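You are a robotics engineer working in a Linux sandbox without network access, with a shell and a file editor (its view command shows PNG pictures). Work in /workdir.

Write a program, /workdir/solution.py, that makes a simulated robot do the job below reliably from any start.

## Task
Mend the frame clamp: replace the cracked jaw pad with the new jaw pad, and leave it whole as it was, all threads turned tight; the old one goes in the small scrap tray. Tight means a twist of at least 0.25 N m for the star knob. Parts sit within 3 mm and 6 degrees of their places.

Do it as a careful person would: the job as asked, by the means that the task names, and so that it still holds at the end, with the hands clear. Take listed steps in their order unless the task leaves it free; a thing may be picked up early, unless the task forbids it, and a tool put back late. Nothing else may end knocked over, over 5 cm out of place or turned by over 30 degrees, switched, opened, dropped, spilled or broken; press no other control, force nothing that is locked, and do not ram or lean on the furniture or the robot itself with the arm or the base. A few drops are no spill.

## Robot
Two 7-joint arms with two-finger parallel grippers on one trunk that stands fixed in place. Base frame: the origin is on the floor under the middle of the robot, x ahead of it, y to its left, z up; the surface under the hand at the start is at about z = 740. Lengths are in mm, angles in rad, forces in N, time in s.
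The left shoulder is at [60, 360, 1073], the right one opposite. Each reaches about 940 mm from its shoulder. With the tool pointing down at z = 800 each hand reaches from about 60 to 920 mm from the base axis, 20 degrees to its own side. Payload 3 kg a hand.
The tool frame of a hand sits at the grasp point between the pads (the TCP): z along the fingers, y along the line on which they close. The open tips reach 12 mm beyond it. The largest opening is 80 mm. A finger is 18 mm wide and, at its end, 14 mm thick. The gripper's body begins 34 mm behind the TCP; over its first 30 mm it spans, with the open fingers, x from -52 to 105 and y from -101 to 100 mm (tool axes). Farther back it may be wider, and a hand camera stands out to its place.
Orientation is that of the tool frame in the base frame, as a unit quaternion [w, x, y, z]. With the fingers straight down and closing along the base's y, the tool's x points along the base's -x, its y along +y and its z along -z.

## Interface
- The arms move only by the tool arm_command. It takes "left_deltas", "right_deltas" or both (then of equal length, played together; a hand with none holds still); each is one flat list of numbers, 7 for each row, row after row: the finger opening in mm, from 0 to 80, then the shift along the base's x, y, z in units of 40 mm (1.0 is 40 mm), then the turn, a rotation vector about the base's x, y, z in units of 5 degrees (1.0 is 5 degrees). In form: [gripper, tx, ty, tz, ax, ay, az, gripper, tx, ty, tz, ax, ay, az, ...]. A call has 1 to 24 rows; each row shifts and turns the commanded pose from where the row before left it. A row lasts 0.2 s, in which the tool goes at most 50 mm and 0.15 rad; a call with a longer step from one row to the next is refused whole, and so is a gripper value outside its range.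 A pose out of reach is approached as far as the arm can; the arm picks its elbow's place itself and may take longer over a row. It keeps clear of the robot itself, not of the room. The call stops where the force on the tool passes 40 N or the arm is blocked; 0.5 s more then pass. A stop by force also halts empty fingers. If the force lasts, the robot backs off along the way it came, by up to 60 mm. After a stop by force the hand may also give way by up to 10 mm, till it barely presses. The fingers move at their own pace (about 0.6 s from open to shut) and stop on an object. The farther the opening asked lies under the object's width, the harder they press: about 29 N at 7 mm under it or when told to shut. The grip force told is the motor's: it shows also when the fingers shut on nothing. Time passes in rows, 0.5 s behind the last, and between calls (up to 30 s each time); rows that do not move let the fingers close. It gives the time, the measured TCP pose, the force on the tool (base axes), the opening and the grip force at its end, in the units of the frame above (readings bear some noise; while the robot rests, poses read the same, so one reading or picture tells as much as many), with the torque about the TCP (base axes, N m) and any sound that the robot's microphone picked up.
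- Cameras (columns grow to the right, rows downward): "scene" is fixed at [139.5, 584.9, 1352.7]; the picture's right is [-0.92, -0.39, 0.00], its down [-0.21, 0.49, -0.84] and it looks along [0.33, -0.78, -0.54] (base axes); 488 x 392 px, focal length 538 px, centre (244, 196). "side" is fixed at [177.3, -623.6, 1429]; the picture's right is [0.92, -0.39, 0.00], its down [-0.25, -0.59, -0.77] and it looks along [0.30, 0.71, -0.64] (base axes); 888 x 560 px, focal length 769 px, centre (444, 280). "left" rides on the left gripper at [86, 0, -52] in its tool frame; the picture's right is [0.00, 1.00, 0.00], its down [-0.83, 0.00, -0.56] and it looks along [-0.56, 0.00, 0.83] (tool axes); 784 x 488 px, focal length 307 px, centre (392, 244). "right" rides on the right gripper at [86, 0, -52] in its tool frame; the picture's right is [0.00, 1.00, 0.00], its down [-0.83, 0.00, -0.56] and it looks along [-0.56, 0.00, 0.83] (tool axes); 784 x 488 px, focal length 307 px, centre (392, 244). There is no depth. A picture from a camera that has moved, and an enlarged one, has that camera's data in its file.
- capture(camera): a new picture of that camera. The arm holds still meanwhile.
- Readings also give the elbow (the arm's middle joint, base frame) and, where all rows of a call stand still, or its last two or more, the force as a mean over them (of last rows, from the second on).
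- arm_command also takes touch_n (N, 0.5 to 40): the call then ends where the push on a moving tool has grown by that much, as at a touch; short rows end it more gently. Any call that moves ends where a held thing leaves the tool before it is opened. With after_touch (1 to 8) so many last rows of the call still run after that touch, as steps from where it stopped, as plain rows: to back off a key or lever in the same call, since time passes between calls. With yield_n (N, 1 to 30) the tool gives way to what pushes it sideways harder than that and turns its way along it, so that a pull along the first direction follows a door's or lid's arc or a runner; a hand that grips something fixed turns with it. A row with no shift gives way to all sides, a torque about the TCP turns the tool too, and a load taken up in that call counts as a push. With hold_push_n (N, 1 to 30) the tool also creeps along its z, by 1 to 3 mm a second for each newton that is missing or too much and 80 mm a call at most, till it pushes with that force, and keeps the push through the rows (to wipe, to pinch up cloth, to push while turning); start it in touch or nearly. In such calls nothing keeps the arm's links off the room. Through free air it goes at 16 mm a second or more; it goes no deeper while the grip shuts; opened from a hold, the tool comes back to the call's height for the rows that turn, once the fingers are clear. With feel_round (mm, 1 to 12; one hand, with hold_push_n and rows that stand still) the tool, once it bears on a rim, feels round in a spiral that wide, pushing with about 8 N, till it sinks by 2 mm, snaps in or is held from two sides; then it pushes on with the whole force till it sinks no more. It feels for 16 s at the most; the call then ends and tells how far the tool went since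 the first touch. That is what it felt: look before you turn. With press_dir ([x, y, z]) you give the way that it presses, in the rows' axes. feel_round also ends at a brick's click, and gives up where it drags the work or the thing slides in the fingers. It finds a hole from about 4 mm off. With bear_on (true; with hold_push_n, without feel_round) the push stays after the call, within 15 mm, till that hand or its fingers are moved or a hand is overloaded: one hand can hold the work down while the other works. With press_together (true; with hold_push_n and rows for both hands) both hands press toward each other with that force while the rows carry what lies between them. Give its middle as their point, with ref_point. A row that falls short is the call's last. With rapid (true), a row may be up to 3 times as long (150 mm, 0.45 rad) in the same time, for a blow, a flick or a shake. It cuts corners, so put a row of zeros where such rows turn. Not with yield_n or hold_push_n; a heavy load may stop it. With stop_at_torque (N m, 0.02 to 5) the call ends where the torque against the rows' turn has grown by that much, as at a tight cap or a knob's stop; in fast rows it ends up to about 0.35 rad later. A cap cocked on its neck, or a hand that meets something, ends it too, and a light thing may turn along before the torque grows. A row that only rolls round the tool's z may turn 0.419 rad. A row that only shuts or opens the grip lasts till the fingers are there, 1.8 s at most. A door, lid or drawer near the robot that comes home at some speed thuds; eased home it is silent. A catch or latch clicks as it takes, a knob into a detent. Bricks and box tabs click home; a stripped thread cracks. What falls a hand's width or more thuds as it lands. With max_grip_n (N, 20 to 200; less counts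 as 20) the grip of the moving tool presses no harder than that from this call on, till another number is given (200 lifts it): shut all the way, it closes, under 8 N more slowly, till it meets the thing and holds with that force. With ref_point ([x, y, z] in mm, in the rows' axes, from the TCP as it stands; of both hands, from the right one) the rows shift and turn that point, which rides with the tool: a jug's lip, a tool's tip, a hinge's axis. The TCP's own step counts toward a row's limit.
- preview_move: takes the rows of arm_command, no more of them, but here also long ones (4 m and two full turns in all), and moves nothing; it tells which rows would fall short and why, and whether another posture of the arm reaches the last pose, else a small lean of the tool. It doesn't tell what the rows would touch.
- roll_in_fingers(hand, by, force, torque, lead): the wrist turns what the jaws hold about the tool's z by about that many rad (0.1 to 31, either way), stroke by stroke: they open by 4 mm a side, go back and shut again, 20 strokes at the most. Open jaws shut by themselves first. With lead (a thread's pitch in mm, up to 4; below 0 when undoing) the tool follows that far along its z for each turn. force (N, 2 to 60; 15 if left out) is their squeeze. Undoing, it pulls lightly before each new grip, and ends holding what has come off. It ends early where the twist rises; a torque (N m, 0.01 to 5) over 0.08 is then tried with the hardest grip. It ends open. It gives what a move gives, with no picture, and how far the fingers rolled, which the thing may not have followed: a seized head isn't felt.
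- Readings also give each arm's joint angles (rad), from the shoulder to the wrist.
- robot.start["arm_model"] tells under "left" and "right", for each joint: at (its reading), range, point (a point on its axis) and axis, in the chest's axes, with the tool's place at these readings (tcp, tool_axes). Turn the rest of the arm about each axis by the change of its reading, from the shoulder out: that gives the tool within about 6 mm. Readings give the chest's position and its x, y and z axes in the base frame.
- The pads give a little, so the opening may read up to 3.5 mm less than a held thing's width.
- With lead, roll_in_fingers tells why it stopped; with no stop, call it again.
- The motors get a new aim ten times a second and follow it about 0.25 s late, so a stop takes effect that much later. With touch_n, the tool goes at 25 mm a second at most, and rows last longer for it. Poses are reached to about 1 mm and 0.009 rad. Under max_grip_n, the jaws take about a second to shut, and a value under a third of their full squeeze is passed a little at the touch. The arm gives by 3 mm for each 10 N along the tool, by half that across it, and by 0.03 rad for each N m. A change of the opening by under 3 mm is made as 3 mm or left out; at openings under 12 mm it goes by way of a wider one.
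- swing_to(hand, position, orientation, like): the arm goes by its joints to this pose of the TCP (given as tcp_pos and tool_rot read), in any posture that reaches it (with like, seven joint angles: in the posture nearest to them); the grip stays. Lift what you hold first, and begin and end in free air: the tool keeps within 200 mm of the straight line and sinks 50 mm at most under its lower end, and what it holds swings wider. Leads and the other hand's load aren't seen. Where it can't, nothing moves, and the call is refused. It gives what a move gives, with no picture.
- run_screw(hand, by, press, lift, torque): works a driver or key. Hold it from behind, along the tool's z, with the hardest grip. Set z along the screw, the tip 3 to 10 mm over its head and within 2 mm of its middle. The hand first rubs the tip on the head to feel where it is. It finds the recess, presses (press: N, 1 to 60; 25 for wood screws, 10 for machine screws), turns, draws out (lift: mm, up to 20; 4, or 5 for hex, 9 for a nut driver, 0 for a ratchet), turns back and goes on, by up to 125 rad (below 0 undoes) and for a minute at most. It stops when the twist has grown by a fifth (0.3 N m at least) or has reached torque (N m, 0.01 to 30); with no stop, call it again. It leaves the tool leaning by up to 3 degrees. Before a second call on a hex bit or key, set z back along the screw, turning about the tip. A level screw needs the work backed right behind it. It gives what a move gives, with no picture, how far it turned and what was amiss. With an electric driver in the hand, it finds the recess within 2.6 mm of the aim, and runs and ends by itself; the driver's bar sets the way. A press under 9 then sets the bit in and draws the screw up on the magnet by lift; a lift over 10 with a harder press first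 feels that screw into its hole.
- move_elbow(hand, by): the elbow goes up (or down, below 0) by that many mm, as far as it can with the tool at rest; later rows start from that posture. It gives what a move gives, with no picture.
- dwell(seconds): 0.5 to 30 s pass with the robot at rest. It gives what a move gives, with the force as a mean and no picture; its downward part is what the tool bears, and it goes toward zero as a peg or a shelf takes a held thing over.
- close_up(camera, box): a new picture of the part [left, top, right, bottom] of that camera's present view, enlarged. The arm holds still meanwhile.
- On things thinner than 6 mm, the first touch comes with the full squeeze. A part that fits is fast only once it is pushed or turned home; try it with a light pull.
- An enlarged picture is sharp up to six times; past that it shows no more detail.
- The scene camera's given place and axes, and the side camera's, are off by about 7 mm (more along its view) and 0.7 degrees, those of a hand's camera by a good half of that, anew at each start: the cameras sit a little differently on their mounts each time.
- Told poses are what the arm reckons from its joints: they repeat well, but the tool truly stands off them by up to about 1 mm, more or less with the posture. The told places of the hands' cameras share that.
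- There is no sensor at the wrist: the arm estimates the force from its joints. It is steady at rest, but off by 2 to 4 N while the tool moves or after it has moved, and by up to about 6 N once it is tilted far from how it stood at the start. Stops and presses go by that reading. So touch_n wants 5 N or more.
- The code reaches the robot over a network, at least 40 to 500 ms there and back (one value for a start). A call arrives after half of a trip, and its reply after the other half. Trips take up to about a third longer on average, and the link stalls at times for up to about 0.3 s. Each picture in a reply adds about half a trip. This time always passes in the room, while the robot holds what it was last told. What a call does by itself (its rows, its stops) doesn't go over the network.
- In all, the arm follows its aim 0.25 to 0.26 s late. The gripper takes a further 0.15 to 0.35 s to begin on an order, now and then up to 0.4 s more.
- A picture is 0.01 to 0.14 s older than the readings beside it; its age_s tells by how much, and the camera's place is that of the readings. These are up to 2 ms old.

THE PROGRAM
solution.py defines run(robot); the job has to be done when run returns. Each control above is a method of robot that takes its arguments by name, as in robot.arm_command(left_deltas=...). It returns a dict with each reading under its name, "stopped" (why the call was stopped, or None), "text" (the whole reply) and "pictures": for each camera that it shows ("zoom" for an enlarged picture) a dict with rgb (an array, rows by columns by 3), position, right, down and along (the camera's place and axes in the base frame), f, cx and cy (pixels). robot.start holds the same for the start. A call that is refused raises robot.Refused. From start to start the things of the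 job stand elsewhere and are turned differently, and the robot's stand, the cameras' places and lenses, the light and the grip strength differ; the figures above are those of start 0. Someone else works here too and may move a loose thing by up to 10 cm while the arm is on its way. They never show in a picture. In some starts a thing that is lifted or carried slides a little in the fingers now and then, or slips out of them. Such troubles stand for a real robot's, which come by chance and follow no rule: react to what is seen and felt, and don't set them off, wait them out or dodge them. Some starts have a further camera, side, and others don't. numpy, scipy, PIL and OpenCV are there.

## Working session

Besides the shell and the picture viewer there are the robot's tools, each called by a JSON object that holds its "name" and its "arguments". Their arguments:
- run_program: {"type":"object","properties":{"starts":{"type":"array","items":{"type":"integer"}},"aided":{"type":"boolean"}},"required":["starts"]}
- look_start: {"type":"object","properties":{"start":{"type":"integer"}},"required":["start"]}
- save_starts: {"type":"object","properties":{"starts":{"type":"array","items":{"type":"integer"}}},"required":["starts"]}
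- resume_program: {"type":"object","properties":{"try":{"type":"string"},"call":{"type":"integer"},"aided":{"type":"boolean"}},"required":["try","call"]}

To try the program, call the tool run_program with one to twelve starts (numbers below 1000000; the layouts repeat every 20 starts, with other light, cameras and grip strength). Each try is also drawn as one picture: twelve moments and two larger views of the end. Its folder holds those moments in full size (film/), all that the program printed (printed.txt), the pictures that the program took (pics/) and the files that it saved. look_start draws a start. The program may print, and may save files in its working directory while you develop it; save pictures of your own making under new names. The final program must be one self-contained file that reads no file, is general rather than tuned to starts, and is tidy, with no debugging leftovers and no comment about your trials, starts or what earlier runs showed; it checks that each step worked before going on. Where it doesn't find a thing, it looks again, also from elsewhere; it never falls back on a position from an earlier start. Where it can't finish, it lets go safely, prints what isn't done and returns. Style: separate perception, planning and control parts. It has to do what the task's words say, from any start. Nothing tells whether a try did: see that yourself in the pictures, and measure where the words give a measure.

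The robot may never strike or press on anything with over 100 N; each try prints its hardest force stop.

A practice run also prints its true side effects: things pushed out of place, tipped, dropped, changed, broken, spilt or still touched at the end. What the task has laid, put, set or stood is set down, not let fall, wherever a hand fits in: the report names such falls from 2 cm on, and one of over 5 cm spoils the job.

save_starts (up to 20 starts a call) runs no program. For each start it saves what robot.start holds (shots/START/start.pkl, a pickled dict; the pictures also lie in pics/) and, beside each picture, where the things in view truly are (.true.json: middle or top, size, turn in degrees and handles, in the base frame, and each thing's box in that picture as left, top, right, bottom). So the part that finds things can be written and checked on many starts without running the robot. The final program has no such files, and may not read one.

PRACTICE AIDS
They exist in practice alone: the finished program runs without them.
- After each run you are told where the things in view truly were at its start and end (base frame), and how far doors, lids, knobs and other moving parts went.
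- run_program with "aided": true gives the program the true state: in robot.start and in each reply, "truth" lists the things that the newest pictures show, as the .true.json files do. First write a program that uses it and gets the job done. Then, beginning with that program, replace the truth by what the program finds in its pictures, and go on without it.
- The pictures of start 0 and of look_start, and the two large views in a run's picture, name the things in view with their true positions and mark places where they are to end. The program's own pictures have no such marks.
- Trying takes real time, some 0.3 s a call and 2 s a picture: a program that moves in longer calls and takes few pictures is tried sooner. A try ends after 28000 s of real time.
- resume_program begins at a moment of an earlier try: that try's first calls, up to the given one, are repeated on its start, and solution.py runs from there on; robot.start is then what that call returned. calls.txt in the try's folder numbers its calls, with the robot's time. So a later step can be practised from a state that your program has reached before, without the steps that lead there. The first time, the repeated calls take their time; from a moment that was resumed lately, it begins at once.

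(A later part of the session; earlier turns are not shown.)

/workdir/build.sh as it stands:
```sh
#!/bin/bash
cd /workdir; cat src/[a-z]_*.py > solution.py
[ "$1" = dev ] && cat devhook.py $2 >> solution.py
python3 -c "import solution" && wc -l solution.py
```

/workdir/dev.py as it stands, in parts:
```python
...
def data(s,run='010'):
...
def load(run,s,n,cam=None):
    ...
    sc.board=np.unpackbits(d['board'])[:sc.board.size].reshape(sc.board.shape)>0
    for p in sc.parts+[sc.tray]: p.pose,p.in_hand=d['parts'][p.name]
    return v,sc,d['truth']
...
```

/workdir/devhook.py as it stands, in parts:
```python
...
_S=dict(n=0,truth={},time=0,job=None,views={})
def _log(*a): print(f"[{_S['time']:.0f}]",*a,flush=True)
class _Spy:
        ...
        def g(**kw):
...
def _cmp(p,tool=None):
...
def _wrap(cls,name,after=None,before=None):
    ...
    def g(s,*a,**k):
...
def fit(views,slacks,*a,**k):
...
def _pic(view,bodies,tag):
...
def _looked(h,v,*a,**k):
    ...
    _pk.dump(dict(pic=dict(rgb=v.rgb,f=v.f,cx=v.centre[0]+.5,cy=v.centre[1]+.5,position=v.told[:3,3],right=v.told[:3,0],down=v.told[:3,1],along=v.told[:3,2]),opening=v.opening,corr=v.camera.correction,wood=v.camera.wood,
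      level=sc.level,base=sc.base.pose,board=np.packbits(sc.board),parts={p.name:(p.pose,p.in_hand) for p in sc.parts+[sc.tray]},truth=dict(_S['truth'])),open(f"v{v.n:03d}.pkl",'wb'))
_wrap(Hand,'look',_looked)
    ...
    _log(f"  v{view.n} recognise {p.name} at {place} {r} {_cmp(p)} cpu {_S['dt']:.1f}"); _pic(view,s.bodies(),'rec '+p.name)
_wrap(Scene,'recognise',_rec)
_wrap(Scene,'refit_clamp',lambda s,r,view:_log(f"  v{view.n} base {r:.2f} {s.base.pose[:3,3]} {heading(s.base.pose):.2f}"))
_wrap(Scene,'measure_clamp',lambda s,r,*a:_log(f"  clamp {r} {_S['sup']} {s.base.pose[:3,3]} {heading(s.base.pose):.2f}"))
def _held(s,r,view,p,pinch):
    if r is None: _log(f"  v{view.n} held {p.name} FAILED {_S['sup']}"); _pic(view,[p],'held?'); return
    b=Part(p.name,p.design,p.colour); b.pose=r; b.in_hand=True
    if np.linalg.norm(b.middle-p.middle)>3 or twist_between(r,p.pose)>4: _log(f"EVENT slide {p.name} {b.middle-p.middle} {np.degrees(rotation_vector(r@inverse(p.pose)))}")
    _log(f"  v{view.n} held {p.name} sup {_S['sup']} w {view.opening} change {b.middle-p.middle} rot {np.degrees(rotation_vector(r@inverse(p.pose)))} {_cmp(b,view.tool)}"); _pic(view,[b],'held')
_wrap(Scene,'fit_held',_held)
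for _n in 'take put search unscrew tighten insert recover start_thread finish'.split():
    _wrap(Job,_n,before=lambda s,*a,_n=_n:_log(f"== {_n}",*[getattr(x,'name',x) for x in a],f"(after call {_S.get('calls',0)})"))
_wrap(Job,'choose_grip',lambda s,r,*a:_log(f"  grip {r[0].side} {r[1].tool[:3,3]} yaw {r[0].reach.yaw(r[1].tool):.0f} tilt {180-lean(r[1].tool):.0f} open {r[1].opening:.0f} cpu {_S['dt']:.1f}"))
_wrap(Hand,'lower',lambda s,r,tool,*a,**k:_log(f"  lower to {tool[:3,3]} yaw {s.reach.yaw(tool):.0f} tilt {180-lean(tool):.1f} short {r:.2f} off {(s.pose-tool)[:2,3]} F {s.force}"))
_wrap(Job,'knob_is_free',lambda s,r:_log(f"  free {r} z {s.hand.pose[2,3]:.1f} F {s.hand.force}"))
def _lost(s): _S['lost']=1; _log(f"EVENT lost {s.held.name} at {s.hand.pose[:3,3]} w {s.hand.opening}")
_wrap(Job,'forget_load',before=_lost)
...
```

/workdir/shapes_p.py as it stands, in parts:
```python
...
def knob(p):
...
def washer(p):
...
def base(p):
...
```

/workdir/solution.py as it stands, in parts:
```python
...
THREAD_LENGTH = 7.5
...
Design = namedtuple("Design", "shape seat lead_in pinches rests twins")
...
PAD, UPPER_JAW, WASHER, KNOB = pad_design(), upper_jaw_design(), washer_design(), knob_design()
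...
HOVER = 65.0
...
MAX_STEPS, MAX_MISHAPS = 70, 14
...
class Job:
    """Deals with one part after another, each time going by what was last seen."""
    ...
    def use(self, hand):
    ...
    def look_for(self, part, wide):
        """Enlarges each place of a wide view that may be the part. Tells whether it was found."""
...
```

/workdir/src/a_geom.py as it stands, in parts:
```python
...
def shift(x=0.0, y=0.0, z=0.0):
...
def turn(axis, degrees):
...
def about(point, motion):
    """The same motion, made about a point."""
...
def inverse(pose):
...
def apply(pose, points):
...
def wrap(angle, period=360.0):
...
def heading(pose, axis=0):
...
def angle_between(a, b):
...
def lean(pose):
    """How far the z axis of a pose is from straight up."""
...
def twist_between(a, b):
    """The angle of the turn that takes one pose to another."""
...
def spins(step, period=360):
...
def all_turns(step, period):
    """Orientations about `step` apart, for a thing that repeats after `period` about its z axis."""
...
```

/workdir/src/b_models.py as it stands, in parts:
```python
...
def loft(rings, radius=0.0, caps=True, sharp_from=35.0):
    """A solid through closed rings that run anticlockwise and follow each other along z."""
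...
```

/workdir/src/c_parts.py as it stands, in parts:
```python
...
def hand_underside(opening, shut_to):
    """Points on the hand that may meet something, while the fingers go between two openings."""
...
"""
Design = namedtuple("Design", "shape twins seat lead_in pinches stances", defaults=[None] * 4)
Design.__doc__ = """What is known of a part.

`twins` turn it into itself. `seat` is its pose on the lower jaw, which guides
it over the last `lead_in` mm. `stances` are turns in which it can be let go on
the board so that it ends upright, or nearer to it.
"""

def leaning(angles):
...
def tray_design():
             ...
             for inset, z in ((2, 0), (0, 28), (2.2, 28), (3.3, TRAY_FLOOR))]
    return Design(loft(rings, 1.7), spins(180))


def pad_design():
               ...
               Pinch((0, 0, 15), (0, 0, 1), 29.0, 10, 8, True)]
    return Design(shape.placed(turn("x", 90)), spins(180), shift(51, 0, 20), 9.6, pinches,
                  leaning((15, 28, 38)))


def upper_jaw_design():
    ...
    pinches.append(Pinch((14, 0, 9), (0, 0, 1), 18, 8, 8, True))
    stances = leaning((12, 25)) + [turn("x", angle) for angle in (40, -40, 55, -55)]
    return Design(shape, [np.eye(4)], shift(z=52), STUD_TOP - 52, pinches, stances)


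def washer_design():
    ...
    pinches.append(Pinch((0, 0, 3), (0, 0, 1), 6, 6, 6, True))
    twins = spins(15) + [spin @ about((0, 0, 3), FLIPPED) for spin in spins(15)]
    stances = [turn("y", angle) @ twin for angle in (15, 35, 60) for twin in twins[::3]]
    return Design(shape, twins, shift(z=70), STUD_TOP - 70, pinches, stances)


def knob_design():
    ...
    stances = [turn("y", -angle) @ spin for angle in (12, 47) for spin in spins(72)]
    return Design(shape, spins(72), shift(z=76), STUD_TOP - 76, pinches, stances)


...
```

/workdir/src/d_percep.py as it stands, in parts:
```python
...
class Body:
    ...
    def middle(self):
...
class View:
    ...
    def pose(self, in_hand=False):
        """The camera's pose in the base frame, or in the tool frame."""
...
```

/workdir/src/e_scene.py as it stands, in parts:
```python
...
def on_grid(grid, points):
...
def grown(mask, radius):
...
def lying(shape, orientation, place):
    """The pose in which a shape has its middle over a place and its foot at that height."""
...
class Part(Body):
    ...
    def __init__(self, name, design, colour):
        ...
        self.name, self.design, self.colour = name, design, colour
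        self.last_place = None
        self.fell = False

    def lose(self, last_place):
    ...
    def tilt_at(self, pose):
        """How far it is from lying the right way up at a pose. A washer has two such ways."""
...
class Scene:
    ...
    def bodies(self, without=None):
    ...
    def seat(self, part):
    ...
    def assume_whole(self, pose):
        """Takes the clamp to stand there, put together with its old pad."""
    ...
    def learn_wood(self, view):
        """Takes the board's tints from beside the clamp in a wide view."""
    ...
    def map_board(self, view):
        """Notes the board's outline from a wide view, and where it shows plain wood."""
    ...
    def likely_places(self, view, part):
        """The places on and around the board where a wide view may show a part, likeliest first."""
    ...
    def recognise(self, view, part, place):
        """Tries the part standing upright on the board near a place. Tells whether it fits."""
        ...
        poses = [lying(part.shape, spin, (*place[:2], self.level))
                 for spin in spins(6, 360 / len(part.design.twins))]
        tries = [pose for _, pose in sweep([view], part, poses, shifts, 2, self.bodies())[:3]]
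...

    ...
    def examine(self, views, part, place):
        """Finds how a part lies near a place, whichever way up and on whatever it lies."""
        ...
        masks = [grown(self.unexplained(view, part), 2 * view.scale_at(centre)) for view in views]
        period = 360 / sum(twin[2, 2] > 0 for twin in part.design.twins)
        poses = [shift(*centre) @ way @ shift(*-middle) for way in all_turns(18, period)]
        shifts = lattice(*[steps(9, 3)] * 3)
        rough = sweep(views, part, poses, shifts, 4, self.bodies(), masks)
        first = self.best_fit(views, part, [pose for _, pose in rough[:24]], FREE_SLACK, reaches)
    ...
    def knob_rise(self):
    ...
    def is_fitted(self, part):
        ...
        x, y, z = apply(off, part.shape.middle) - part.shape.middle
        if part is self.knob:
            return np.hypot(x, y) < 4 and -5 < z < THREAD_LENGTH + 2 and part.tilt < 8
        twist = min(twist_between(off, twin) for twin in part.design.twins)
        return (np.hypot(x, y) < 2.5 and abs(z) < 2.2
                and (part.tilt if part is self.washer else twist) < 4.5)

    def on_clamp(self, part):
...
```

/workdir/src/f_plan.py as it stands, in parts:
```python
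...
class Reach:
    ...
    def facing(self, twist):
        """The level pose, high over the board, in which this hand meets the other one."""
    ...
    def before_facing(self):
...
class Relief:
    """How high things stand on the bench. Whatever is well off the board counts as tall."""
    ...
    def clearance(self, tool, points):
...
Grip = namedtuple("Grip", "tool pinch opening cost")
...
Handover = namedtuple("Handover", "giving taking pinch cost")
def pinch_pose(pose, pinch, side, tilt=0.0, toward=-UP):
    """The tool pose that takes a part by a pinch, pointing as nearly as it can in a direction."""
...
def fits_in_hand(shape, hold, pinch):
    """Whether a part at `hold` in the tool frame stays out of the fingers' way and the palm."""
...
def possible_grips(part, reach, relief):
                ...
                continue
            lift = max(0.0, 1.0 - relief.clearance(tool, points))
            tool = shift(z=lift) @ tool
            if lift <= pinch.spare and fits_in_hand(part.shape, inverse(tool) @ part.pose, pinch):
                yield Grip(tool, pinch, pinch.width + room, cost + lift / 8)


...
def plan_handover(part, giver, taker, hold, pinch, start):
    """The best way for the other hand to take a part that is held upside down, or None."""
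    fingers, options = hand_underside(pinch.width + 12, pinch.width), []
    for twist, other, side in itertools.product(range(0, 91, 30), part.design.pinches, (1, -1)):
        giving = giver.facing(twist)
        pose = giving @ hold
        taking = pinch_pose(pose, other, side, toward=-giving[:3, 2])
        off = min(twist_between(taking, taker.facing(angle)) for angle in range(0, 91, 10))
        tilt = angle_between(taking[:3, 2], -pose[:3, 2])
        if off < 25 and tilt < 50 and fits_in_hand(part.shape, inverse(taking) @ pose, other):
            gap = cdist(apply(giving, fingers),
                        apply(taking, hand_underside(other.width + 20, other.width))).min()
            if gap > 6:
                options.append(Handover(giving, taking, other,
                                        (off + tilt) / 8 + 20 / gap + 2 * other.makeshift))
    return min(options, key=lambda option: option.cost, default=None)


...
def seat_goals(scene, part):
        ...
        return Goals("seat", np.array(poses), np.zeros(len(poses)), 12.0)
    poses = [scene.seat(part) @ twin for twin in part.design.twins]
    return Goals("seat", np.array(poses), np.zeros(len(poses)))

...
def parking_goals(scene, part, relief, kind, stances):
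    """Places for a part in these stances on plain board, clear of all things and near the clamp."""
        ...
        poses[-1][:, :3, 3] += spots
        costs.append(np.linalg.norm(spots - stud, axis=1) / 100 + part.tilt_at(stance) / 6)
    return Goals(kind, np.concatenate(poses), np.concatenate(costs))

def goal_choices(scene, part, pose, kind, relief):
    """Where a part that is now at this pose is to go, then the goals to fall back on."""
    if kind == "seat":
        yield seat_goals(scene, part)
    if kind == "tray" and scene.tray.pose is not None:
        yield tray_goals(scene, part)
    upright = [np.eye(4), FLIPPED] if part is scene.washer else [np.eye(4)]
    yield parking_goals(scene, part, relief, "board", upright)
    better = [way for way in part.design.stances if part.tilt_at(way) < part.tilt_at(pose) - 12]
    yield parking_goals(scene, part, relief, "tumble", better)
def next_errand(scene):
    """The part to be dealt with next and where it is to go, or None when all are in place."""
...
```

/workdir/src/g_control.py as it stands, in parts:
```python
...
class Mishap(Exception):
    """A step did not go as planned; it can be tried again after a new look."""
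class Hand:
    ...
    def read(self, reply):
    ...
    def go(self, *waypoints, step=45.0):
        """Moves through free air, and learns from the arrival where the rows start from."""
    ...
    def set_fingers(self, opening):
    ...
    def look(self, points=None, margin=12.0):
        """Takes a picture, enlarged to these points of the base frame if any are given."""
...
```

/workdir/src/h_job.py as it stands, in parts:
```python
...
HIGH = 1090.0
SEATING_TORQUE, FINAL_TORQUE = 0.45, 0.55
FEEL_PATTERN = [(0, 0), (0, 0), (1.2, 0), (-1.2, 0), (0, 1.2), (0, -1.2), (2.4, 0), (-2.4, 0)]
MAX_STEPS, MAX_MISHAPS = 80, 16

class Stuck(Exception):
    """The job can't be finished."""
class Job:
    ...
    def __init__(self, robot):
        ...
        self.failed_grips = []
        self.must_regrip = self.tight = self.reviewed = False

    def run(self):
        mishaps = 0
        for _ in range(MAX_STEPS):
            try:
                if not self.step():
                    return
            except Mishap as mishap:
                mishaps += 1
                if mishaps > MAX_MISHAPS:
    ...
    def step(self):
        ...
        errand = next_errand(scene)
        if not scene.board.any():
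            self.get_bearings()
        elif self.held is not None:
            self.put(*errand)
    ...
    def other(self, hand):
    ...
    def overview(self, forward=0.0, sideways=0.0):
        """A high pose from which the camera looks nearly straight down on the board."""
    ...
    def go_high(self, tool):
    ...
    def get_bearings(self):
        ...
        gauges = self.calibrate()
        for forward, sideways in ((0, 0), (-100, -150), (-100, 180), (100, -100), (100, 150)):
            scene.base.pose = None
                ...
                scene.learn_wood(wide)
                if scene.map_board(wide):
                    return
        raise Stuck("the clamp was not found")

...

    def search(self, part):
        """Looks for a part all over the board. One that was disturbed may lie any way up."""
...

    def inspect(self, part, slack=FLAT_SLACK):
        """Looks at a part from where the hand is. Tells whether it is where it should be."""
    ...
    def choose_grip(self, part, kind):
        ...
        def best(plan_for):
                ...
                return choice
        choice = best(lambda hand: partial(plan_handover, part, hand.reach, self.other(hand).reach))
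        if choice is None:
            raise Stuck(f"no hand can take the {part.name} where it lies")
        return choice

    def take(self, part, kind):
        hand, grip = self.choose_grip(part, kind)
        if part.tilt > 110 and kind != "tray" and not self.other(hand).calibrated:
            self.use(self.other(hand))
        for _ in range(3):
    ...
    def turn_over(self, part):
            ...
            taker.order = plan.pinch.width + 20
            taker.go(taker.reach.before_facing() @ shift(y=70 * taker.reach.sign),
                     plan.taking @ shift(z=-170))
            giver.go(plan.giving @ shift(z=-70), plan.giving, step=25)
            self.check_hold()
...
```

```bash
                self.set_down(part, kind)
            else:
                self.search(scene.tray)
        else:
            self.travel(shift(z=42) @ put.tool)
            self.check_hold()
            self.set_down(part, "board")

    def set_down(self, part, wanted):
        kind, put = self.choose_put(part, wanted)
        if kind is not None:
            self.lower_and_let_go(part, put, stays=kind != "tumble")

    def set_down_anyhow(self, part):
        """Puts the held part on a free place of the board with the hand pointing down."""
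        hand, relief = self.hand, Relief(self.scene)
        stance = DOWN @ part.pose
        stance[:3, 3] = 0
        goals = parking_goals(self.scene, part, relief, "tumble", [stance])
        for height in (0, 4, 8):
            raised = goals._replace(poses=shift(z=height) @ goals.poses)
            put = plan_put(raised, hand.reach, relief, part.pose, self.pinch, hand.aim)
            if put is not None:
                self.lower_and_let_go(part, put, stays=False)
                return
        raise Stuck(f"there is no place to set down the {part.name}")

    def lower_and_let_go(self, part, put, stays):
        hand, scene = self.hand, self.scene
        self.travel(shift(z=42) @ put.tool)
        short = hand.lower(put.tool, slow_from=6, beyond=12)
        if self.is_holding() and short > 8:
            scene.bare &= np.linalg.norm(grid_points(put.tool[2, 3]) - put.tool[:3, 3], axis=2) > 50
            raise Mishap(f"something is in the way of the {part.name}")
        self.release(part, put, stays)

    def insert(self, part):
        """Lowers the held part into its seat, feeling round it if it catches on the rim."""
        hand, scene = self.hand, self.scene
        entry = part.design.lead_in - THREAD_LENGTH * (part is scene.knob)
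        for aside in FEEL_PATTERN:
            for _ in range(2):
                kind, put = self.choose_put(part, "seat")
                if kind != "seat":
                    self.must_regrip = True
                    return
                if part is scene.knob:
                    put = put._replace(tool=wound_back(put.tool, scene.base.pose[:3, 3], hand.reach))
                above = shift(z=entry + 6) @ put.tool @ shift(*aside)
                arrived = np.linalg.norm((above - hand.aim)[:3, 3]) < 5
                hand.go(at_height(above, max(above[2, 3], hand.aim[2, 3])), above, step=25)
                if arrived:
                    break
                self.check_hold()
            short = hand.lower(put.tool @ shift(*aside), slow_from=entry + 6)
            if not self.is_holding():
                raise Mishap(f"the {part.name} slipped out")
            if part is scene.knob and short < 2 and self.start_thread():
                return
            if part is not scene.knob and short < 3:
                self.release(part, put, stays=True)
                return
            hand.go(shift(z=max(entry + 12 - short, 8)) @ hand.aim, step=8)
        self.must_regrip = True
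        raise Mishap(f"the {part.name} does not go into its place")

    def let_go(self, part, opening, resting_z):
        hand = self.hand
        if not self.is_holding():
            raise Mishap(f"the {part.name} slipped out")
        part.pose = at_height(hand.pose @ part.pose, resting_z)
        part.in_hand, part.fell, self.held = False, False, None
        hand.set_fingers(opening)

    def release(self, part, put, stays):
        """Lets go and draws back. A part that should stay as it was put is checked."""
        resting_z = (put.tool @ part.pose)[2, 3]
        self.let_go(part, put.opening if stays else put.opening + 16, resting_z)
        self.hand.go(backed_off(self.hand.aim, HOVER), step=22)
        if not stays:
            part.lose(part.middle)
        elif self.inspect(part, LOOSE_SLACK):
            part.pose = settled(part, resting_z)

    # ---- the knob

    def grip_knob(self, way):
        """Brings the open fingers round the knob, at the far end of the wrist's play."""
        hand, scene, knob = self.hands[0], self.scene, self.scene.knob
        self.use(hand)
        knob.pose = settled(knob, knob.pose[2, 3])
        grip = knob_grip(knob.pose, hand.reach, way)
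        hand.order = grip.opening
        is_round_it = gap_xy(hand.aim, knob.pose) < 6 and abs((hand.aim - grip.tool)[2, 3]) < 4
        if is_round_it:
            back = hand.reach.yaw(grip.tool) - hand.reach.yaw(hand.aim)
            if not hand.follow(helix(hand.aim, knob.pose[:3, 3], back, 0, 22)):
                raise Mishap("the open fingers caught on the star knob")
            scene.confirm(hand.look(knob.points, 8), knob, (1, 1, 0.05, 0.05, 0.05, 5))
        else:
            self.travel(shift(z=HOVER) @ grip.tool)
            self.inspect(knob)
        if not scene.is_fitted(knob):
            raise Mishap("the star knob is not where it should be")
        grip = knob_grip(knob.pose, hand.reach, way)
        if is_round_it:
            hand.go(grip.tool)
        else:
            self.reach_for(knob, grip)
        return grip

    def turn_knob(self, degrees, step, still_rows=0, **stops):
        """Turns the gripped knob along its thread. Tells whether it went all the way."""
        hand, knob = self.hand, self.scene.knob
        axis, start = knob.pose[:3, 3], hand.reach.yaw(hand.aim)
        poses = helix(hand.aim, axis, degrees, PITCH, step)
        through = hand.follow(poses + poses[-1:] * still_rows, **stops)
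        knob.pose = helix(knob.pose, axis, hand.reach.yaw(hand.aim) - start, PITCH, 360)[-1]
        return through

    def stroke(self, way):
        """How far the wrist can still turn that way."""
        return way * Reach.WRIST_PLAY - self.hand.reach.wrist_turn(self.hand.aim)

    def knob_is_free(self):
        """Pulls lightly on the gripped knob, and puts it back if it holds."""
        hand = self.hand
        start, height, pull = hand.aim, hand.pose[2, 3], hand.force[2]
        hand.move(shift(z=3.5) @ start, step=1.8)
        if hand.pose[2, 3] - height + 0.3 * (hand.force[2] - pull) > 1.2:
            return True
        hand.move(start, step=1.8)
        return False

    def unscrew(self):
        hand, scene, knob = self.hands[0], self.scene, self.scene.knob
        self.tight = self.reviewed = False
        while True:
            grip = self.grip_knob(1)
            self.shut_on(knob, grip.pinch)
            if not self.turn_knob(self.stroke(1), 22):
                raise Mishap("the star knob does not turn")
            if scene.knob_rise() > THREAD_LENGTH - 3 and self.knob_is_free():
                rise = min(scene.knob_rise(), THREAD_LENGTH) + 3.5
                knob.pose = at_height(knob.pose, scene.seat(knob)[2, 3] + rise)
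                self.grasp(knob, grip.pinch)
                hand.move(shift(z=12) @ hand.aim, step=4, touch_n=15)
                return
            hand.set_fingers(grip.opening)

    def start_thread(self):
        """Turns the held knob on the stud, and lets go of it if it has caught."""
        hand, knob = self.hand, self.scene.knob
        axis, stroke = (hand.aim @ knob.pose)[:3, 3], self.stroke(-1)
        hand.move(shift(z=-1) @ hand.aim)
        hand.follow(helix(hand.aim, axis, stroke, PITCH, 15), stop_at_torque=SEATING_TORQUE)
        hand.move(shift(z=1) @ hand.aim)
        if self.knob_is_free():
            return False
        self.let_go(knob, 66, self.scene.seat(knob)[2, 3] + THREAD_LENGTH + PITCH * stroke / 360)
        knob.pose = settled(knob, knob.pose[2, 3])
        return True

    def nip_up(self, idle_torque):
        """Turns the gripped knob on in small steps. Tells whether the final torque was reached."""
        hand, opening, torques = self.hand, self.hand.opening, [0.0]
        for _ in range(20):
            self.turn_knob(-3, 3, still_rows=2)
            torques.append(hand.torque[2] - idle_torque)
            if np.mean(torques[-2:]) > FINAL_TORQUE:
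                return True
            if hand.opening > opening + 0.5:
                return torques[-1] > SEATING_TORQUE
        return False

    def tighten(self):
        hand, scene, knob = self.hands[0], self.scene, self.scene.knob
        seated = False
        while not self.tight:
            grip = self.grip_knob(-1)
            idle_torque = hand.torque[2]
            self.shut_on(knob, grip.pinch)
            if seated:
                self.tight, seated = self.nip_up(idle_torque), False
            else:
                step = 22 if scene.knob_rise() > 2.2 else 6
                seated = not self.turn_knob(self.stroke(-1), step, stop_at_torque=SEATING_TORQUE)
            hand.set_fingers(grip.opening)
        hand.go(shift(z=HOVER) @ hand.aim, step=22)
        if self.inspect(knob, LOOSE_SLACK) and scene.knob_rise() > 2.5:
            knob.fell = True
            raise Mishap("the star knob jammed before it was home")

    # ---- the end

    def review(self):
        """Takes a last look at the tray and the clamp."""
        scene = self.scene
        self.reviewed = True
        self.go_high(self.overview())
        view = self.hand.look(scene.tray.points, 15)
        if scene.confirm(view, scene.tray):
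            scene.confirm(view, scene.old_pad)
        else:
            scene.old_pad.lose(scene.old_pad.middle)
        self.inspect(scene.knob)

    def left_undone(self):
        scene = self.scene
        undone = [] if scene.is_scrapped() else ["the cracked jaw pad is not in the scrap tray"]
        undone += [f"the {part.name} is not in its place"
                   for part in scene.parts[1:] if not scene.is_fitted(part)]
        return undone + ([] if self.tight else ["the star knob has not been tightened"])

    def finish(self):
        """Sets down whatever is still held and takes the hand clear."""
        hand = self.hand
        if self.held is not None and self.is_holding():
            with contextlib.suppress(Mishap, Stuck):
                self.put(self.held, "board")
        if self.held is not None and self.is_holding():
            hand.lower(at_height(hand.aim, self.scene.level), slow_from=40, beyond=0)
        self.held = None
        self.recover()
        self.stow(self.hand)


def run(robot):
    job = Job(robot)
    try:
        job.run()
    except (Stuck, Mishap) as reason:
        print(f"Stopping: {reason}.")
    finally:
        with contextlib.suppress(Mishap):
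            job.finish()
    undone = job.left_undone()
    print(f"Not done: {'; '.join(undone)}." if undone
          else "The clamp is mended and the cracked pad is in the scrap tray.")
E
python3 - <<'E'
def sub(path,a,b,count=1):
    s=open(path).read(); assert s.count(a)>=1,(path,a); open(path,'w').write(s.replace(a,b) if count==0 else s.replace(a,b,count))
A='/workdir/src/a_geom.py'
sub(A,"import itertools\n","import contextlib\nimport itertools\n")
sub(A,'''def nudge(step):
    """The pose of a shift (mm) and a rotation vector (rad)."""
    pose = shift(*step[:3])
    pose[:3, :3] = Rotation.from_rotvec(step[3:]).as_matrix()
    return pose
''','''def rotation(vector):
    """The turn given by a rotation vector (rad)."""
    pose = np.eye(4)
    pose[:3, :3] = Rotation.from_rotvec(vector).as_matrix()
    return pose
''')
sub(A,"    return nudge([0, 0, 0, *(axis * np.radians(angle_between(direction, wanted)))])","    return rotation(axis * np.radians(angle_between(direction, wanted)))")
sub('/workdir/src/d_percep.py',"motion = nudge(step[first:first + 6])","motion = shift(*step[first:first + 3]) @ rotation(step[first + 3:first + 6])")
sub('/workdir/src/e_scene.py','''    @property
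    def tilt(self):
        """How far it is from lying the right way up."""
        return min(lean(self.pose @ twin) for twin in self.design.twins)
''','''    def tilt_at(self, pose):
        """How far it is from lying the right way up at a pose. A washer has two such ways."""
        return min(lean(pose), 180 - lean(pose)) if self.design is WASHER else lean(pose)

    @property
    def tilt(self):
        return self.tilt_at(self.pose)
''')
H='/workdir/src/h_job.py'
sub(H,"self.held = self.pinch = self.hold_error = None","self.held = self.pinch = self.taken_as = self.hold_error = None")
sub(H,"        self.held, self.pinch, self.must_regrip = part, pinch, False\n","        self.held, self.pinch, self.taken_as, self.must_regrip = part, pinch, pose, False\n")
E
grep -n "nudge\|on_stud\|is_seated\|floor_under\|patches" src/*.py
```

```text
(no output)
```

```bash
cd /workdir; cat > ed.py <<'E'
import glob
def sub(f,a,b,count=1):
    path=glob.glob(f'/workdir/src/{f}_*.py')[0] if len(f)==1 else f
    s=open(path).read(); assert s.count(a)>=1,(path,a); open(path,'w').write(s.replace(a,b) if count==0 else s.replace(a,b,count))
def between(f,a,b,new):
    path=glob.glob(f'/workdir/src/{f}_*.py')[0] if len(f)==1 else f
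    s=open(path).read(); i=s.index(a); j=s.index(b,i); open(path,'w').write(s[:i]+new+s[j:])
E
python3 - <<'E'
from ed import *
sub('h','''        mishaps = 0
        for _ in range(MAX_STEPS):
            try:
                if not self.step():
''','''        mishaps = 0
        for _ in range(MAX_STEPS):
            try:
                if not self.has_bearings:
                    self.get_bearings()
                elif not self.step():
''')
sub('h','''        if not scene.board.any():
            self.get_bearings()
        elif self.held is not None:''','''        if self.held is not None:''')
sub('h',"self.must_regrip = self.tight = self.reviewed = False","self.has_bearings = self.must_regrip = self.tight = self.reviewed = False")
sub('h','''                if scene.map_board(wide):
                    return
''','''                self.has_bearings = scene.map_board(wide)
            if self.has_bearings:
                return
''')
between('h','    def search(self, part):','    def inspect(','''    def look_for(self, part):
        """Looks for a part from where the hand is. One that was disturbed may lie any way up."""
        scene, lookout = self.scene, self.hand.aim
        for place in scene.likely_places(self.hand.look(), part)[:2]:
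            if part is scene.tray or part.last_place is None:
                if scene.recognise(self.look_closer(part, place), part, place):
                    return True
            if part is not scene.tray:
                if scene.examine(self.look_round(part, place), part, place):
                    return True
                self.go_high(lookout)
        return False

    def search(self, part):
        self.use(self.hands[0])
        self.hand.order = 80.0
        for forward, sideways in LOOKOUTS:
            self.go_high(self.overview(forward, sideways))
            if self.look_for(part):
                return
        raise Stuck(f"the {part.name} was not found")

''')
sub('h',"for forward, sideways in ((0, 0), (-100, -150), (-100, 180), (100, -100), (100, 150)):","for forward, sideways in LOOKOUTS:")
sub('h',"SEATING_TORQUE, FINAL","LOOKOUTS = [(0, 0), (70, 130), (70, -130), (-110, 160), (-110, -150)]\nSEATING_TORQUE, FINAL")
sub('h',"                self.search(scene.tray)\n","                self.look_for(scene.tray)\n")
sub('h','''        choice = best(lambda hand: partial(plan_handover, part, hand.reach, self.other(hand).reach))
        if choice is None:
            raise Stuck(f"no hand can take the {part.name} where it lies")
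        return choice
''','''        choice = best(lambda hand: partial(plan_handover, part, hand.reach, self.other(hand).reach))
        if choice is not None:
            return choice
        if part.fell:
            part.fell = False
            part.lose(part.middle)
            raise Mishap(f"the {part.name} has fallen where no hand can take it")
        raise Stuck(f"no hand can take the {part.name} where it lies")
''')
sub('h','''            taker.go(taker.reach.before_facing() @ shift(y=70 * taker.reach.sign),
                     plan.taking @ shift(z=-170))
''','''            taker.go(taker.reach.before_facing(), plan.taking @ shift(z=-110))
''')
between('h','        seated = False\n','        hand.go(shift(z=HOVER) @ hand.aim, step=22)\n        if self.inspect(knob','''        seated = False
        for _ in range(MAX_STROKES):
            grip = self.grip_knob(-1)
            idle_torque = hand.torque[2]
            self.shut_on(knob, grip.pinch)
            if seated:
                self.tight, seated = self.nip_up(idle_torque), False
            else:
                step = 22 if scene.knob_rise() > 2.2 else 6
                seated = not self.turn_knob(self.stroke(-1), step, stop_at_torque=SEATING_TORQUE)
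            hand.set_fingers(grip.opening)
            if self.tight:
                break
        else:
            raise Stuck("the star knob does not get tight")
''')
sub('h',"        while True:\n            grip = self.grip_knob(1)","        for _ in range(MAX_STROKES):\n            grip = self.grip_knob(1)")
sub('h','''                return
            hand.set_fingers(grip.opening)

    def start_thread''','''                return
            hand.set_fingers(grip.opening)
        raise Stuck("the star knob does not come off")

    def start_thread''')
sub('h',"MAX_STEPS, MAX_MISHAPS = 80, 16","MAX_STEPS, MAX_MISHAPS, MAX_STROKES = 80, 16, 20")
sub('h','''        scene = self.scene
        undone = [] if''','''        scene = self.scene
        if not self.has_bearings:
            return ["the clamp has not been touched"]
        undone = [] if''')
D='/workdir/devhook.py'
sub(D,"_wrap(Scene,'recognise',_rec)\n","""_wrap(Scene,'recognise',_rec)
def _exa(s,r,views,p,place):
    _log(f"EVENT v{views[0].n}-{views[-1].n} examine {p.name} at {place} {r} sup {_S['sup']} {_cmp(p)} cpu {_S['dt']:.1f}")
    for v in views: _pic(v,s.bodies(),'exa '+p.name)
_wrap(Scene,'examine',_exa)
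""")
sub(D,"def _held(s,r,view,p,pinch):","def _held(r,view,p,pinch):")
sub(D,"_wrap(Scene,'fit_held',_held)","""_fh=fit_held
def fit_held(view,p,pinch,may_have_slid):
    r=_fh(view,p,pinch,may_have_slid); _held(r,view,p,pinch); return r""")
sub(D,"start_thread finish'","start_thread finish turn_over set_down_anyhow review'")
sub(D,"open {r[1].opening:.0f} cpu","open {r[1].opening:.0f} cost {r[1].cost:.1f} cpu")
sub(D,"def _lost(s)","""_wrap(Job,'nip_up',lambda s,r,idle:_log(f"  nip {r} idle {idle} T {s.hand.torque[2]-idle:.2f} w {s.hand.opening} rise {s.scene.knob_rise():.2f}"))
_wrap(Job,'choose_put',lambda s,r,p,k:_log(f"  put plan {k}->{r[0]}"+(f" {r[1].tool[:3,3]} tilt {180-lean(r[1].tool):.0f} part tilt {p.tilt_at(r[1].tool@p.pose):.0f}" if r[1] else '')+f" cpu {_S['dt']:.1f}"))
def _lost(s)""")
sub(D,"parts={p.name:(p.pose,p.in_hand) for p in sc.parts+[sc.tray]}","parts={p.name:(p.pose,p.in_hand) for p in sc.parts+[sc.tray]},bare=np.packbits(sc.bare)")
sub('/workdir/dev.py',"    for p in sc.parts+[sc.tray]: p.pose","    if 'bare' in d: sc.bare=np.unpackbits(d['bare'])[:sc.board.size].reshape(sc.board.shape)>0\n    for p in sc.parts+[sc.tray]: p.pose")
E
cat > t4.py <<'E'
from dev import *
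np.set_printoptions(suppress=True,precision=1)
class FakeRobot:
    start={f'{s}_{k}':v for s in('left','right') for k,v in dict(tool_rot=[0,0,1,0],tcp_pos=[500,0,900],force=[0,0,0],torque=[0,0,0],grip_width=80).items()}
def make(s):
    V,tr=data(s); J=Job(FakeRobot()); S=J.scene; v=V['survey']; p,v.camera.correction,_=pickle.load(open(f'runs/010_start{s}/fit.pkl','rb')); S.assume_whole(p)
    S.learn_wood(v); S.map_board(v)
    S.tray.pose=shift(*tr['small scrap tray']['centre'][:2],S.level)@turn('z',90); t=tr['new jaw pad']; S.new_pad.pose=shift(*t['centre'][:2],S.level)@turn('z',t['yaw'])
    return J
def play(J,n=14):
    S=J.scene; o=''
    for h in J.hands: h.calibrated=True
    for i in range(n):
        e=next_errand(S)
        if e is None: break
        part,kind=e
        try: h,g=J.choose_grip(part,kind)
        except (Stuck,Mishap): o+=' STUCK '+part.name; break
        J.hand=h; h.aim=g.tool; J.pinch=g.pinch; J.taken_as=part.pose; part.pose=inverse(g.tool)@part.pose; part.in_hand=True
        o+=f" {part.name.split()[-1 if 'pad' not in part.name else 0]}{'R' if h.reach.sign<0 else ''}{'m' if g.pinch.makeshift else ''}"+(f"/t{180-lean(g.tool):.0f}" if lean(g.tool)<179 else '')
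        k,put=J.choose_put(part,kind)
        if k is None:
            hv=J.plan_passing(part); J.hand=J.other(h); J.pinch=hv.pinch; J.taken_as=hv.giving@part.pose; part.pose=inverse(hv.taking)@J.taken_as; J.hand.aim=J.hand.reach.before_facing(); o+='>OVER'
            k,put=J.choose_put(part,kind)
        part.pose=put.tool@part.pose; part.in_hand=False; part.fell=False
        o+=f">{k}"+(f"/t{180-lean(put.tool):.0f}" if lean(put.tool)<179 else '')
        if k=='tumble':
            o+=f"[{part.tilt:.0f}]"
            if not(part is S.knob and part.tilt>30): part.pose=lying(part.shape,turn('z',heading(part.pose)),(*part.middle[:2],S.level))
    return o
if __name__=='__main__':
    for s in range(1,13):
        t0=time.time(); print(s,play(make(s)),'%.0fs'%(time.time()-t0),flush=True)
E
./build.sh dev; python3 t4.py
```

```text
2186 solution.py
1  knob>board washer>board jaw>board cracked>tray new>seat jaw>seat washer>seat knob>seat 3s
2  knob>board washer>board jaw>board cracked/t20>tray/t20 new>seat jaw>seat washer>seat knob>seat 3s
3  knob>board washer>board jaw>board cracked>tray new>seat jaw>seat washer>seat knob>seat 3s
4  knob>board washer>board jaw>board cracked>tray new>board new>seat jaw>seat washer>seat knob>seat 3s
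5  knob>board washer>board jaw>board cracked>tray new>seat jaw>seat washer>seat knob>seat 3s
6  knob>board washer>board jaw>board cracked>tray new>seat jaw>seat washer>seat knob>seat 3s
7  knob>board washer>board jaw>board cracked>tray new>seat jaw>seat washer>seat knob>seat 3s
8  knob>board washer>board jaw>board cracked>tray new>seat jaw>seat washer>seat knob>seat 3s
9  knob>board washer>board jaw>board cracked>tray new>seat jaw>seat washer>seat knob>seat 3s
10  knob>board washer>board jaw>board cracked/t10>tray/t10 new/t20>seat/t20 jaw>seat washer>seat knob>seat 2s
11  knob>board washer>board jaw>board cracked>tray new>seat jaw>seat washer>seat knob>seat 2s
12  knob>board washer>board jaw>board cracked/t10>tray/t10 new>seat jaw>seat washer>seat knob>seat 3s
```

```bash
cd /workdir; cat > t5.py <<'E'
from t4 import *
rng=np.random.default_rng(int(sys.argv[1]) if len(sys.argv)>1 else 0)
cases={'knob':[('y',180),('y',-47),('y',-90)],'washer':[('x',90),('x',180)],'jaw':[('x',90),('x',180)],'new_pad':[('x',90),('y',90),('x',180)],'old_pad':[('x',90),('x',180)]}
for name,L in cases.items():
  for ax,an in L:
    for rep in range(3):
        s=int(rng.integers(1,13)); J=make(s); S=J.scene; p=getattr(S,name)
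        n={'knob':8,'washer':8,'jaw':8,'new_pad':4,'old_pad':3}[name]
        play(J,n)
        if name in('washer','jaw'): S.knob.pose=lying(KNOB.shape,np.eye(4),S.base.pose[:3,3]+(-100,-60,0))
        if name=='jaw': S.washer.pose=lying(WASHER.shape,np.eye(4),S.base.pose[:3,3]+(-70,0,0))
        p.pose=None; rel=Relief(S)
        while True:
            pl=S.base.pose[:3,3]+(rng.uniform(-150,100),rng.uniform(-200,200),0)
            P=lying(p.shape,turn('z',rng.uniform(0,360))@turn(ax,an),pl); pts=apply(P,p.shape.points)
            if not on_grid(grown(rel.taken,3),pts).any() and on_grid(S.board,pts).all(): break
        p.pose=P; t0=time.time(); o=play(J,4)
        print(name,ax,an,s,pl[:2]-S.base.pose[:2,3],o[:150],'%.0fs'%(time.time()-t0),flush=True)
E
timeout 560 python3 t5.py
```

```text
knob y 180 11 [ -82.6 -183.6]  knob>OVER>seat 23s
knob y 180 8 [ 53.3 165.1]  knob>OVER>seat 13s
knob y 180 12 [-14.1 174. ]  knob>OVER>seat 14s
knob y -47 9 [-149.3  143. ]  knob/t46>seat 0s
knob y -47 10 [-106.1  145.3]  knob/t46>seat 0s
knob y -47 9 [-75.1 -30.9]  knob/t46>seat 0s
knob y -90 1 [-54.1 198.9]  knobm/t32>tumble/t46[12] knob>seat 5s
knob y -90 2 [ -52.8 -146. ]  STUCK star knob 2s
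knob y -90 11 [-72.4  -5.7]  knobRm/t45>tumble/t2[47] knobR/t46>seat 4s
washer x 90 7 [ 83.5 -56.9]  STUCK thrust washer 4s
washer x 90 4 [  72.6 -109.1]  washerR/t20>tumble/t10[60] washer>seat knob>seat 8s
washer x 90 4 [-129.   133.1]  washer/t32>tumble/t43[15] washer>seat knob>seat 15s
washer x 180 4 [ -92.3 -179.2]  washer>seat knob>seat 0s
washer x 180 3 [-100.4 -163.7]  washer>seat knob>seat 0s
washer x 180 11 [ -58.7 -157.8]  washer>seat knob>seat 0s
jaw x 90 4 [ 27.8 172.8]  STUCK upper jaw 2s
jaw x 90 2 [-112.8  189.1]  STUCK upper jaw 2sTraceback (most recent call last):
  File "/workdir/t5.py", line 17, in <module>
    p.pose=P; t0=time.time(); o=play(J,4)
                                ~~~~^^^^^
  File "/workdir/t4.py", line 17, in play
    try: h,g=J.choose_grip(part,kind)
             ~~~~~~~~~~~~~^^^^^^^^^^^
  File "solution_all.py", line 1677, in choose_grip
  File "solution_all.py", line 1666, in best
  File "solution_all.py", line 1245, in plan_take
  File "solution_all.py", line 1223, in plan_handover
  File "solution_all.py", line 1223, in <genexpr>
  File "solution_all.py", line 86, in twist_between
  File "solution_all.py", line 48, in inverse
    ainv = _umath_linalg.inv(a, signature=signature)
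    raise LinAlgError("Singular matrix")
numpy.linalg.LinAlgError: Singular matrix
```

```bash
cd /workdir; python3 - <<'E'
from ed import *
between('f','    fingers, options = hand_underside(pinch.width + 12','    return min(options','''    fingers, options = hand_underside(pinch.width + 12, pinch.width), []
    for other, side in itertools.product(part.design.pinches, (1, -1)):
        if abs(hold[2, :3] @ other.axis) > 0.5:
            continue
        opposite = pinch_pose(hold, other, side, toward=-UP)
        tilt = angle_between(opposite[:3, 2], -hold[:3, 2])
        if tilt > 50 or not fits_in_hand(part.shape, inverse(opposite) @ hold, other):
            continue
        gap = cdist(fingers, apply(opposite, hand_underside(other.width + 20, other.width))).min()
        for giving in map(giver.facing, range(0, 91, 30)):
            off = min(twist_between(giving @ opposite, taker.facing(twist)) for twist in (0, 45, 90))
            if gap > 6 and off < 25:
                cost = (off + tilt) / 8 + 20 / gap + 2 * other.makeshift
                options.append(Handover(giving, giving @ opposite, other, cost))
''')
sub('f','''        for giving in map(giver.facing, range(0, 91, 30)):
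            off = min(twist_between(giving @ opposite, taker.facing(twist)) for twist in (0, 45, 90))
''','''        for giving in map(giver.facing, range(0, 91, 30)):
            off = min(twist_between(giving @ opposite, taking) for taking in easy)
''')
sub('f','''    fingers, options = hand_underside(pinch.width + 12, pinch.width), []
''','''    fingers, options = hand_underside(pinch.width + 12, pinch.width), []
    easy = [taker.facing(twist) for twist in range(0, 91, 15)]
''')
sub('f','''            lift = max(0.0, 1.0 - relief.clearance(tool, points))
            tool = shift(z=lift) @ tool
            if lift <= pinch.spare and fits_in_hand(part.shape, inverse(tool) @ part.pose, pinch):
                yield Grip(tool, pinch, pinch.width + room, cost + lift / 8)
''','''            lift = max(0.0, 1.0 - relief.clearance(tool, points)) / -tool[2, 2]
            tool = tool @ shift(z=-lift)
            if (lift <= pinch.spare and relief.clearance(tool, points) > 0.5
                    and fits_in_hand(part.shape, inverse(tool) @ part.pose, pinch)):
                yield Grip(tool, pinch, pinch.width + room, cost + lift / 8 + abs(tool[2, 1]) * 6)
''')
sub('f','''    if kind == "seat":
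        yield seat_goals''','''    if kind == "seat" and part.tilt_at(pose) < 12:
        yield seat_goals''')
sub('c',"(40, -40, 55, -55)","(45, -45, 60, -60)")
E
timeout 580 python3 t5.py
```

```text
knob y 180 11 [ -82.6 -183.6]  knob>OVER>board knob>seat 16s
knob y 180 8 [ 53.3 165.1]  knob>OVER>board knob>seat 10s
knob y 180 12 [-14.1 174. ]  knob>OVER>board knob>seat 10s
knob y -47 9 [-149.3  143. ]  knob/t46>board knob>seat 2s
knob y -47 10 [-106.1  145.3]  knob/t34>board/t14 knob/t10>seat/t10 1s
knob y -47 9 [-75.1 -30.9]  knob/t46>board knob>seat 1s
knob y -90 1 [-54.1 198.9]  knobm/t32>tumble/t46[12] knob>seat 5s
knob y -90 2 [ -52.8 -146. ]  STUCK star knob 2s
knob y -90 11 [-72.4  -5.7]  knob/t27>tumble/t28[47] knob/t16>board/t36 knob/t10>seat/t10 5s
washer x 90 7 [ 83.5 -56.9]  STUCK thrust washer 3s
washer x 90 4 [  72.6 -109.1]  washerR/t20>tumble/t10[60] washer>seat knob>seat 8s
washer x 90 4 [-129.   133.1]  washer/t32>tumble/t43[15] washer>seat knob>seat 15s
washer x 180 4 [ -92.3 -179.2]  washer>seat knob>seat 1s
washer x 180 3 [-100.4 -163.7]  washer>seat knob>seat 0s
washer x 180 11 [ -58.7 -157.8]  washer>seat knob>seat 1s
jaw x 90 4 [ 27.8 172.8]  jawm>tumble/t30[60] jaw>seat washer/t10>seat/t10 knob>seat 2s
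jaw x 90 2 [-112.8  189.1]  jawm>tumble/t30[60] jaw>seat washer/t10>seat/t10 knob>seat 2s
jaw x 90 9 [ 50.5 169.4]  jawm>tumble/t30[60] jaw>seat washer/t10>seat/t10 knob>seat 2s
jaw x 180 6 [-39.3 172.4]  jawm>OVER>board jaw>board jaw>board jaw>board 5s
jaw x 180 7 [-21.8 171.6]  jawm>OVER>board jaw>board jaw>board jaw>board 5s
jaw x 180 6 [91.5 24.9]  STUCK upper jaw 1s
new_pad x 90 11 [-89.6 155.2]  new/t32>tumble/t30[28] new>seat jaw>seat washer>seat 2s
new_pad x 90 2 [-77.9  34.4]  new/t32>tumble/t43[15] new>seat jaw>seat washer>seat 2s
new_pad x 90 2 [-46.8 127.2]  new/t32>tumble/t43[15] new>seat jaw>seat washer>seat 2s
new_pad y 90 9 [-46.2 131.9]  new/t32>tumble/t30[28] new>seat jaw>seat washer>seat 2s
new_pad y 90 12 [ -58.7 -168.5]  new/t20>tumble/t32[38] new>seat jaw>seat washer>seat 2s
new_pad y 90 7 [ 25.7 177.5]  new/t32>tumble/t43[15] new>seat jaw>seat washer>seat 2s
new_pad x 180 4 [ 65.8 152.5]  new>OVER>board new>seat jaw>seat washer>seat 2s
new_pad x 180 8 [ 70.  124.9]  new>OVER>board new>seat jaw>seat washer>seat 2s
new_pad x 180 5 [  65.2 -101.1]  new>OVER>board new>seat jaw>seat washer>seat 2s
old_pad x 90 2 [77.6 24.6]  crackedRm/t10>tray/t10 new>seat jaw>seat washer>seat 1s
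old_pad x 90 9 [-127.8  192.8]  cracked>tray new>seat jaw>seat washer>seat 1s
old_pad x 90 6 [ 43.2 191.3]  cracked>tray new>seat jaw>seat washer>seat 1s
old_pad x 180 1 [-134.3   90.4]  cracked>tray new>seat jaw>seat washer>seat 1s
old_pad x 180 4 [ 41.5 166.1]  cracked>tray new>board new>seat jaw>seat 1s
old_pad x 180 5 [-131.6 -171.9]  cracked>tray new>seat jaw>seat washer>seat 1s
```

```bash
cd /workdir; python3 - <<'E'
from ed import *
sub('f','''        costs.append(np.linalg.norm(spots - stud, axis=1) / 100 + part.tilt_at(stance) / 6)
''','''        askew = abs(wrap(heading(pose) - heading(scene.base.pose), part.design.period))
        costs.append(np.linalg.norm(spots - stud, axis=1) / 100 + askew / 50
                     + part.tilt_at(stance) / 6)
''')
sub('c','''Design = namedtuple("Design", "shape twins seat lead_in pinches stances", defaults=[None] * 4)''','''Design = namedtuple("Design", "shape period seat lead_in pinches stances", defaults=[None] * 4)''')
sub('c','''`twins` turn it into itself. `seat` is its pose on the lower jaw, which guides
it over the last `lead_in` mm. `stances` are turns in which it can be let go on
the board so that it ends upright, or nearer to it.
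''','''It looks the same after a turn of `period` about its z axis. `seat` is its pose
on the lower jaw, which guides it over the last `lead_in` mm. `stances` are turns
in which it can be let go on the board so that it ends upright, or nearer to it.
''')
sub('c',"Design(loft(rings, 1.7), spins(180))","Design(loft(rings, 1.7), 180)")
sub('c','''spins(180), shift(51, 0, 20), 9.6, pinches,
                  leaning((15, 28, 38)))''','''180, shift(51, 0, 20), 9.6, pinches,
                  leaning((15, 28, 38)))''')
sub('c',"Design(shape, [np.eye(4)], ","Design(shape, 360, ")
sub('c','''    twins = spins(15) + [spin @ about((0, 0, 3), FLIPPED) for spin in spins(15)]
    stances = [turn("y", angle) @ twin for angle in (15, 35, 60) for twin in twins[::3]]
    return Design(shape, twins,''','''    stances = [turn("y", angle) @ spin for angle in (15, 35, 60, 120, 145, 165) for spin in spins(45)]
    return Design(shape, 15,''')
sub('c',"Design(shape, spins(72), shift(z=76)","Design(shape, 72, shift(z=76)")
sub('e',"for spin in spins(6, 360 / len(part.design.twins))]","for spin in spins(6, part.design.period)]")
sub('e','''        period = 360 / sum(twin[2, 2] > 0 for twin in part.design.twins)
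        poses = [shift(*centre) @ way @ shift(*-middle) for way in all_turns(18, period)]
''','''        poses = [shift(*centre) @ way @ shift(*-middle)
                 for way in all_turns(18, part.design.period)]
''')
sub('e','''        if part is self.knob:
            return np.hypot(x, y) < 4 and -5 < z < THREAD_LENGTH + 2 and part.tilt < 8
        twist = min(twist_between(off, twin) for twin in part.design.twins)
        return (np.hypot(x, y) < 2.5 and abs(z) < 2.2
                and (part.tilt if part is self.washer else twist) < 4.5)
''','''        if part is self.knob:
            return np.hypot(x, y) < 4 and -5 < z < THREAD_LENGTH + 2 and part.tilt < 8
        askew = 0.0 if part is self.washer else abs(wrap(heading(off), part.design.period))
        return np.hypot(x, y) < 2.5 and abs(z) < 2.2 and max(part.tilt, askew) < 4.5
''')
sub('e','''    def tilt_at(self, pose):
        """How far it is from lying the right way up at a pose. A washer has two such ways."""
        return min(lean(pose), 180 - lean(pose)) if self.design is WASHER else lean(pose)
''','''    def tilt_at(self, pose):
        """How far it is from lying a right way up at a pose."""
        return min(lean(pose @ way) for way in self.right_ways)
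''')
sub('e','''        self.last_place = None
''','''        flipped = about(design.shape.middle, FLIPPED)
        self.right_ways = [np.eye(4), flipped] if design is WASHER else [np.eye(4)]
        self.last_place = None
''')
sub('f',"    poses = [scene.seat(part) @ twin for twin in part.design.twins]\n","    poses = [scene.seat(part) @ spin @ way\n             for spin in spins(part.design.period) for way in part.right_ways]\n")
sub('f','''    upright = [np.eye(4), FLIPPED] if part is scene.washer else [np.eye(4)]
    yield parking_goals(scene, part, relief, "board", upright)
''','''    yield parking_goals(scene, part, relief, "board", part.right_ways)
''')
E
cat > /tmp/a.py <<'E'
import sys; sys.path.insert(0,'/workdir')
from t4 import *
J=make(6); S=J.scene; play(J,5); print(S.jaw.pose[:3,3]-S.base.pose[:3,3],heading(S.jaw.pose))
P=S.jaw.pose
for a in range(0,360,45):
    S.jaw.pose=about(S.jaw.middle,turn('z',a))@P; 
    import copy; K=copy.deepcopy(J); 
    keep={p:p.pose for p in S.parts}; print(a,play(J,2))
    for p in keep: p.pose=keep[p]
    S.jaw.pose=P
E
python3 /tmp/a.py
```

```text
[-73.6 146.5   0. ] 75.0
0  jaw>seat washer>seat
45  jaw>seat washer>seat
90  jaw>seat washer>seat
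135  jaw>seat washer>seat
180  jaw>board jaw>seat
225  jaw>board jaw>seat
270  jaw>seat washer>seat
315  jaw>seat washer>seat
```

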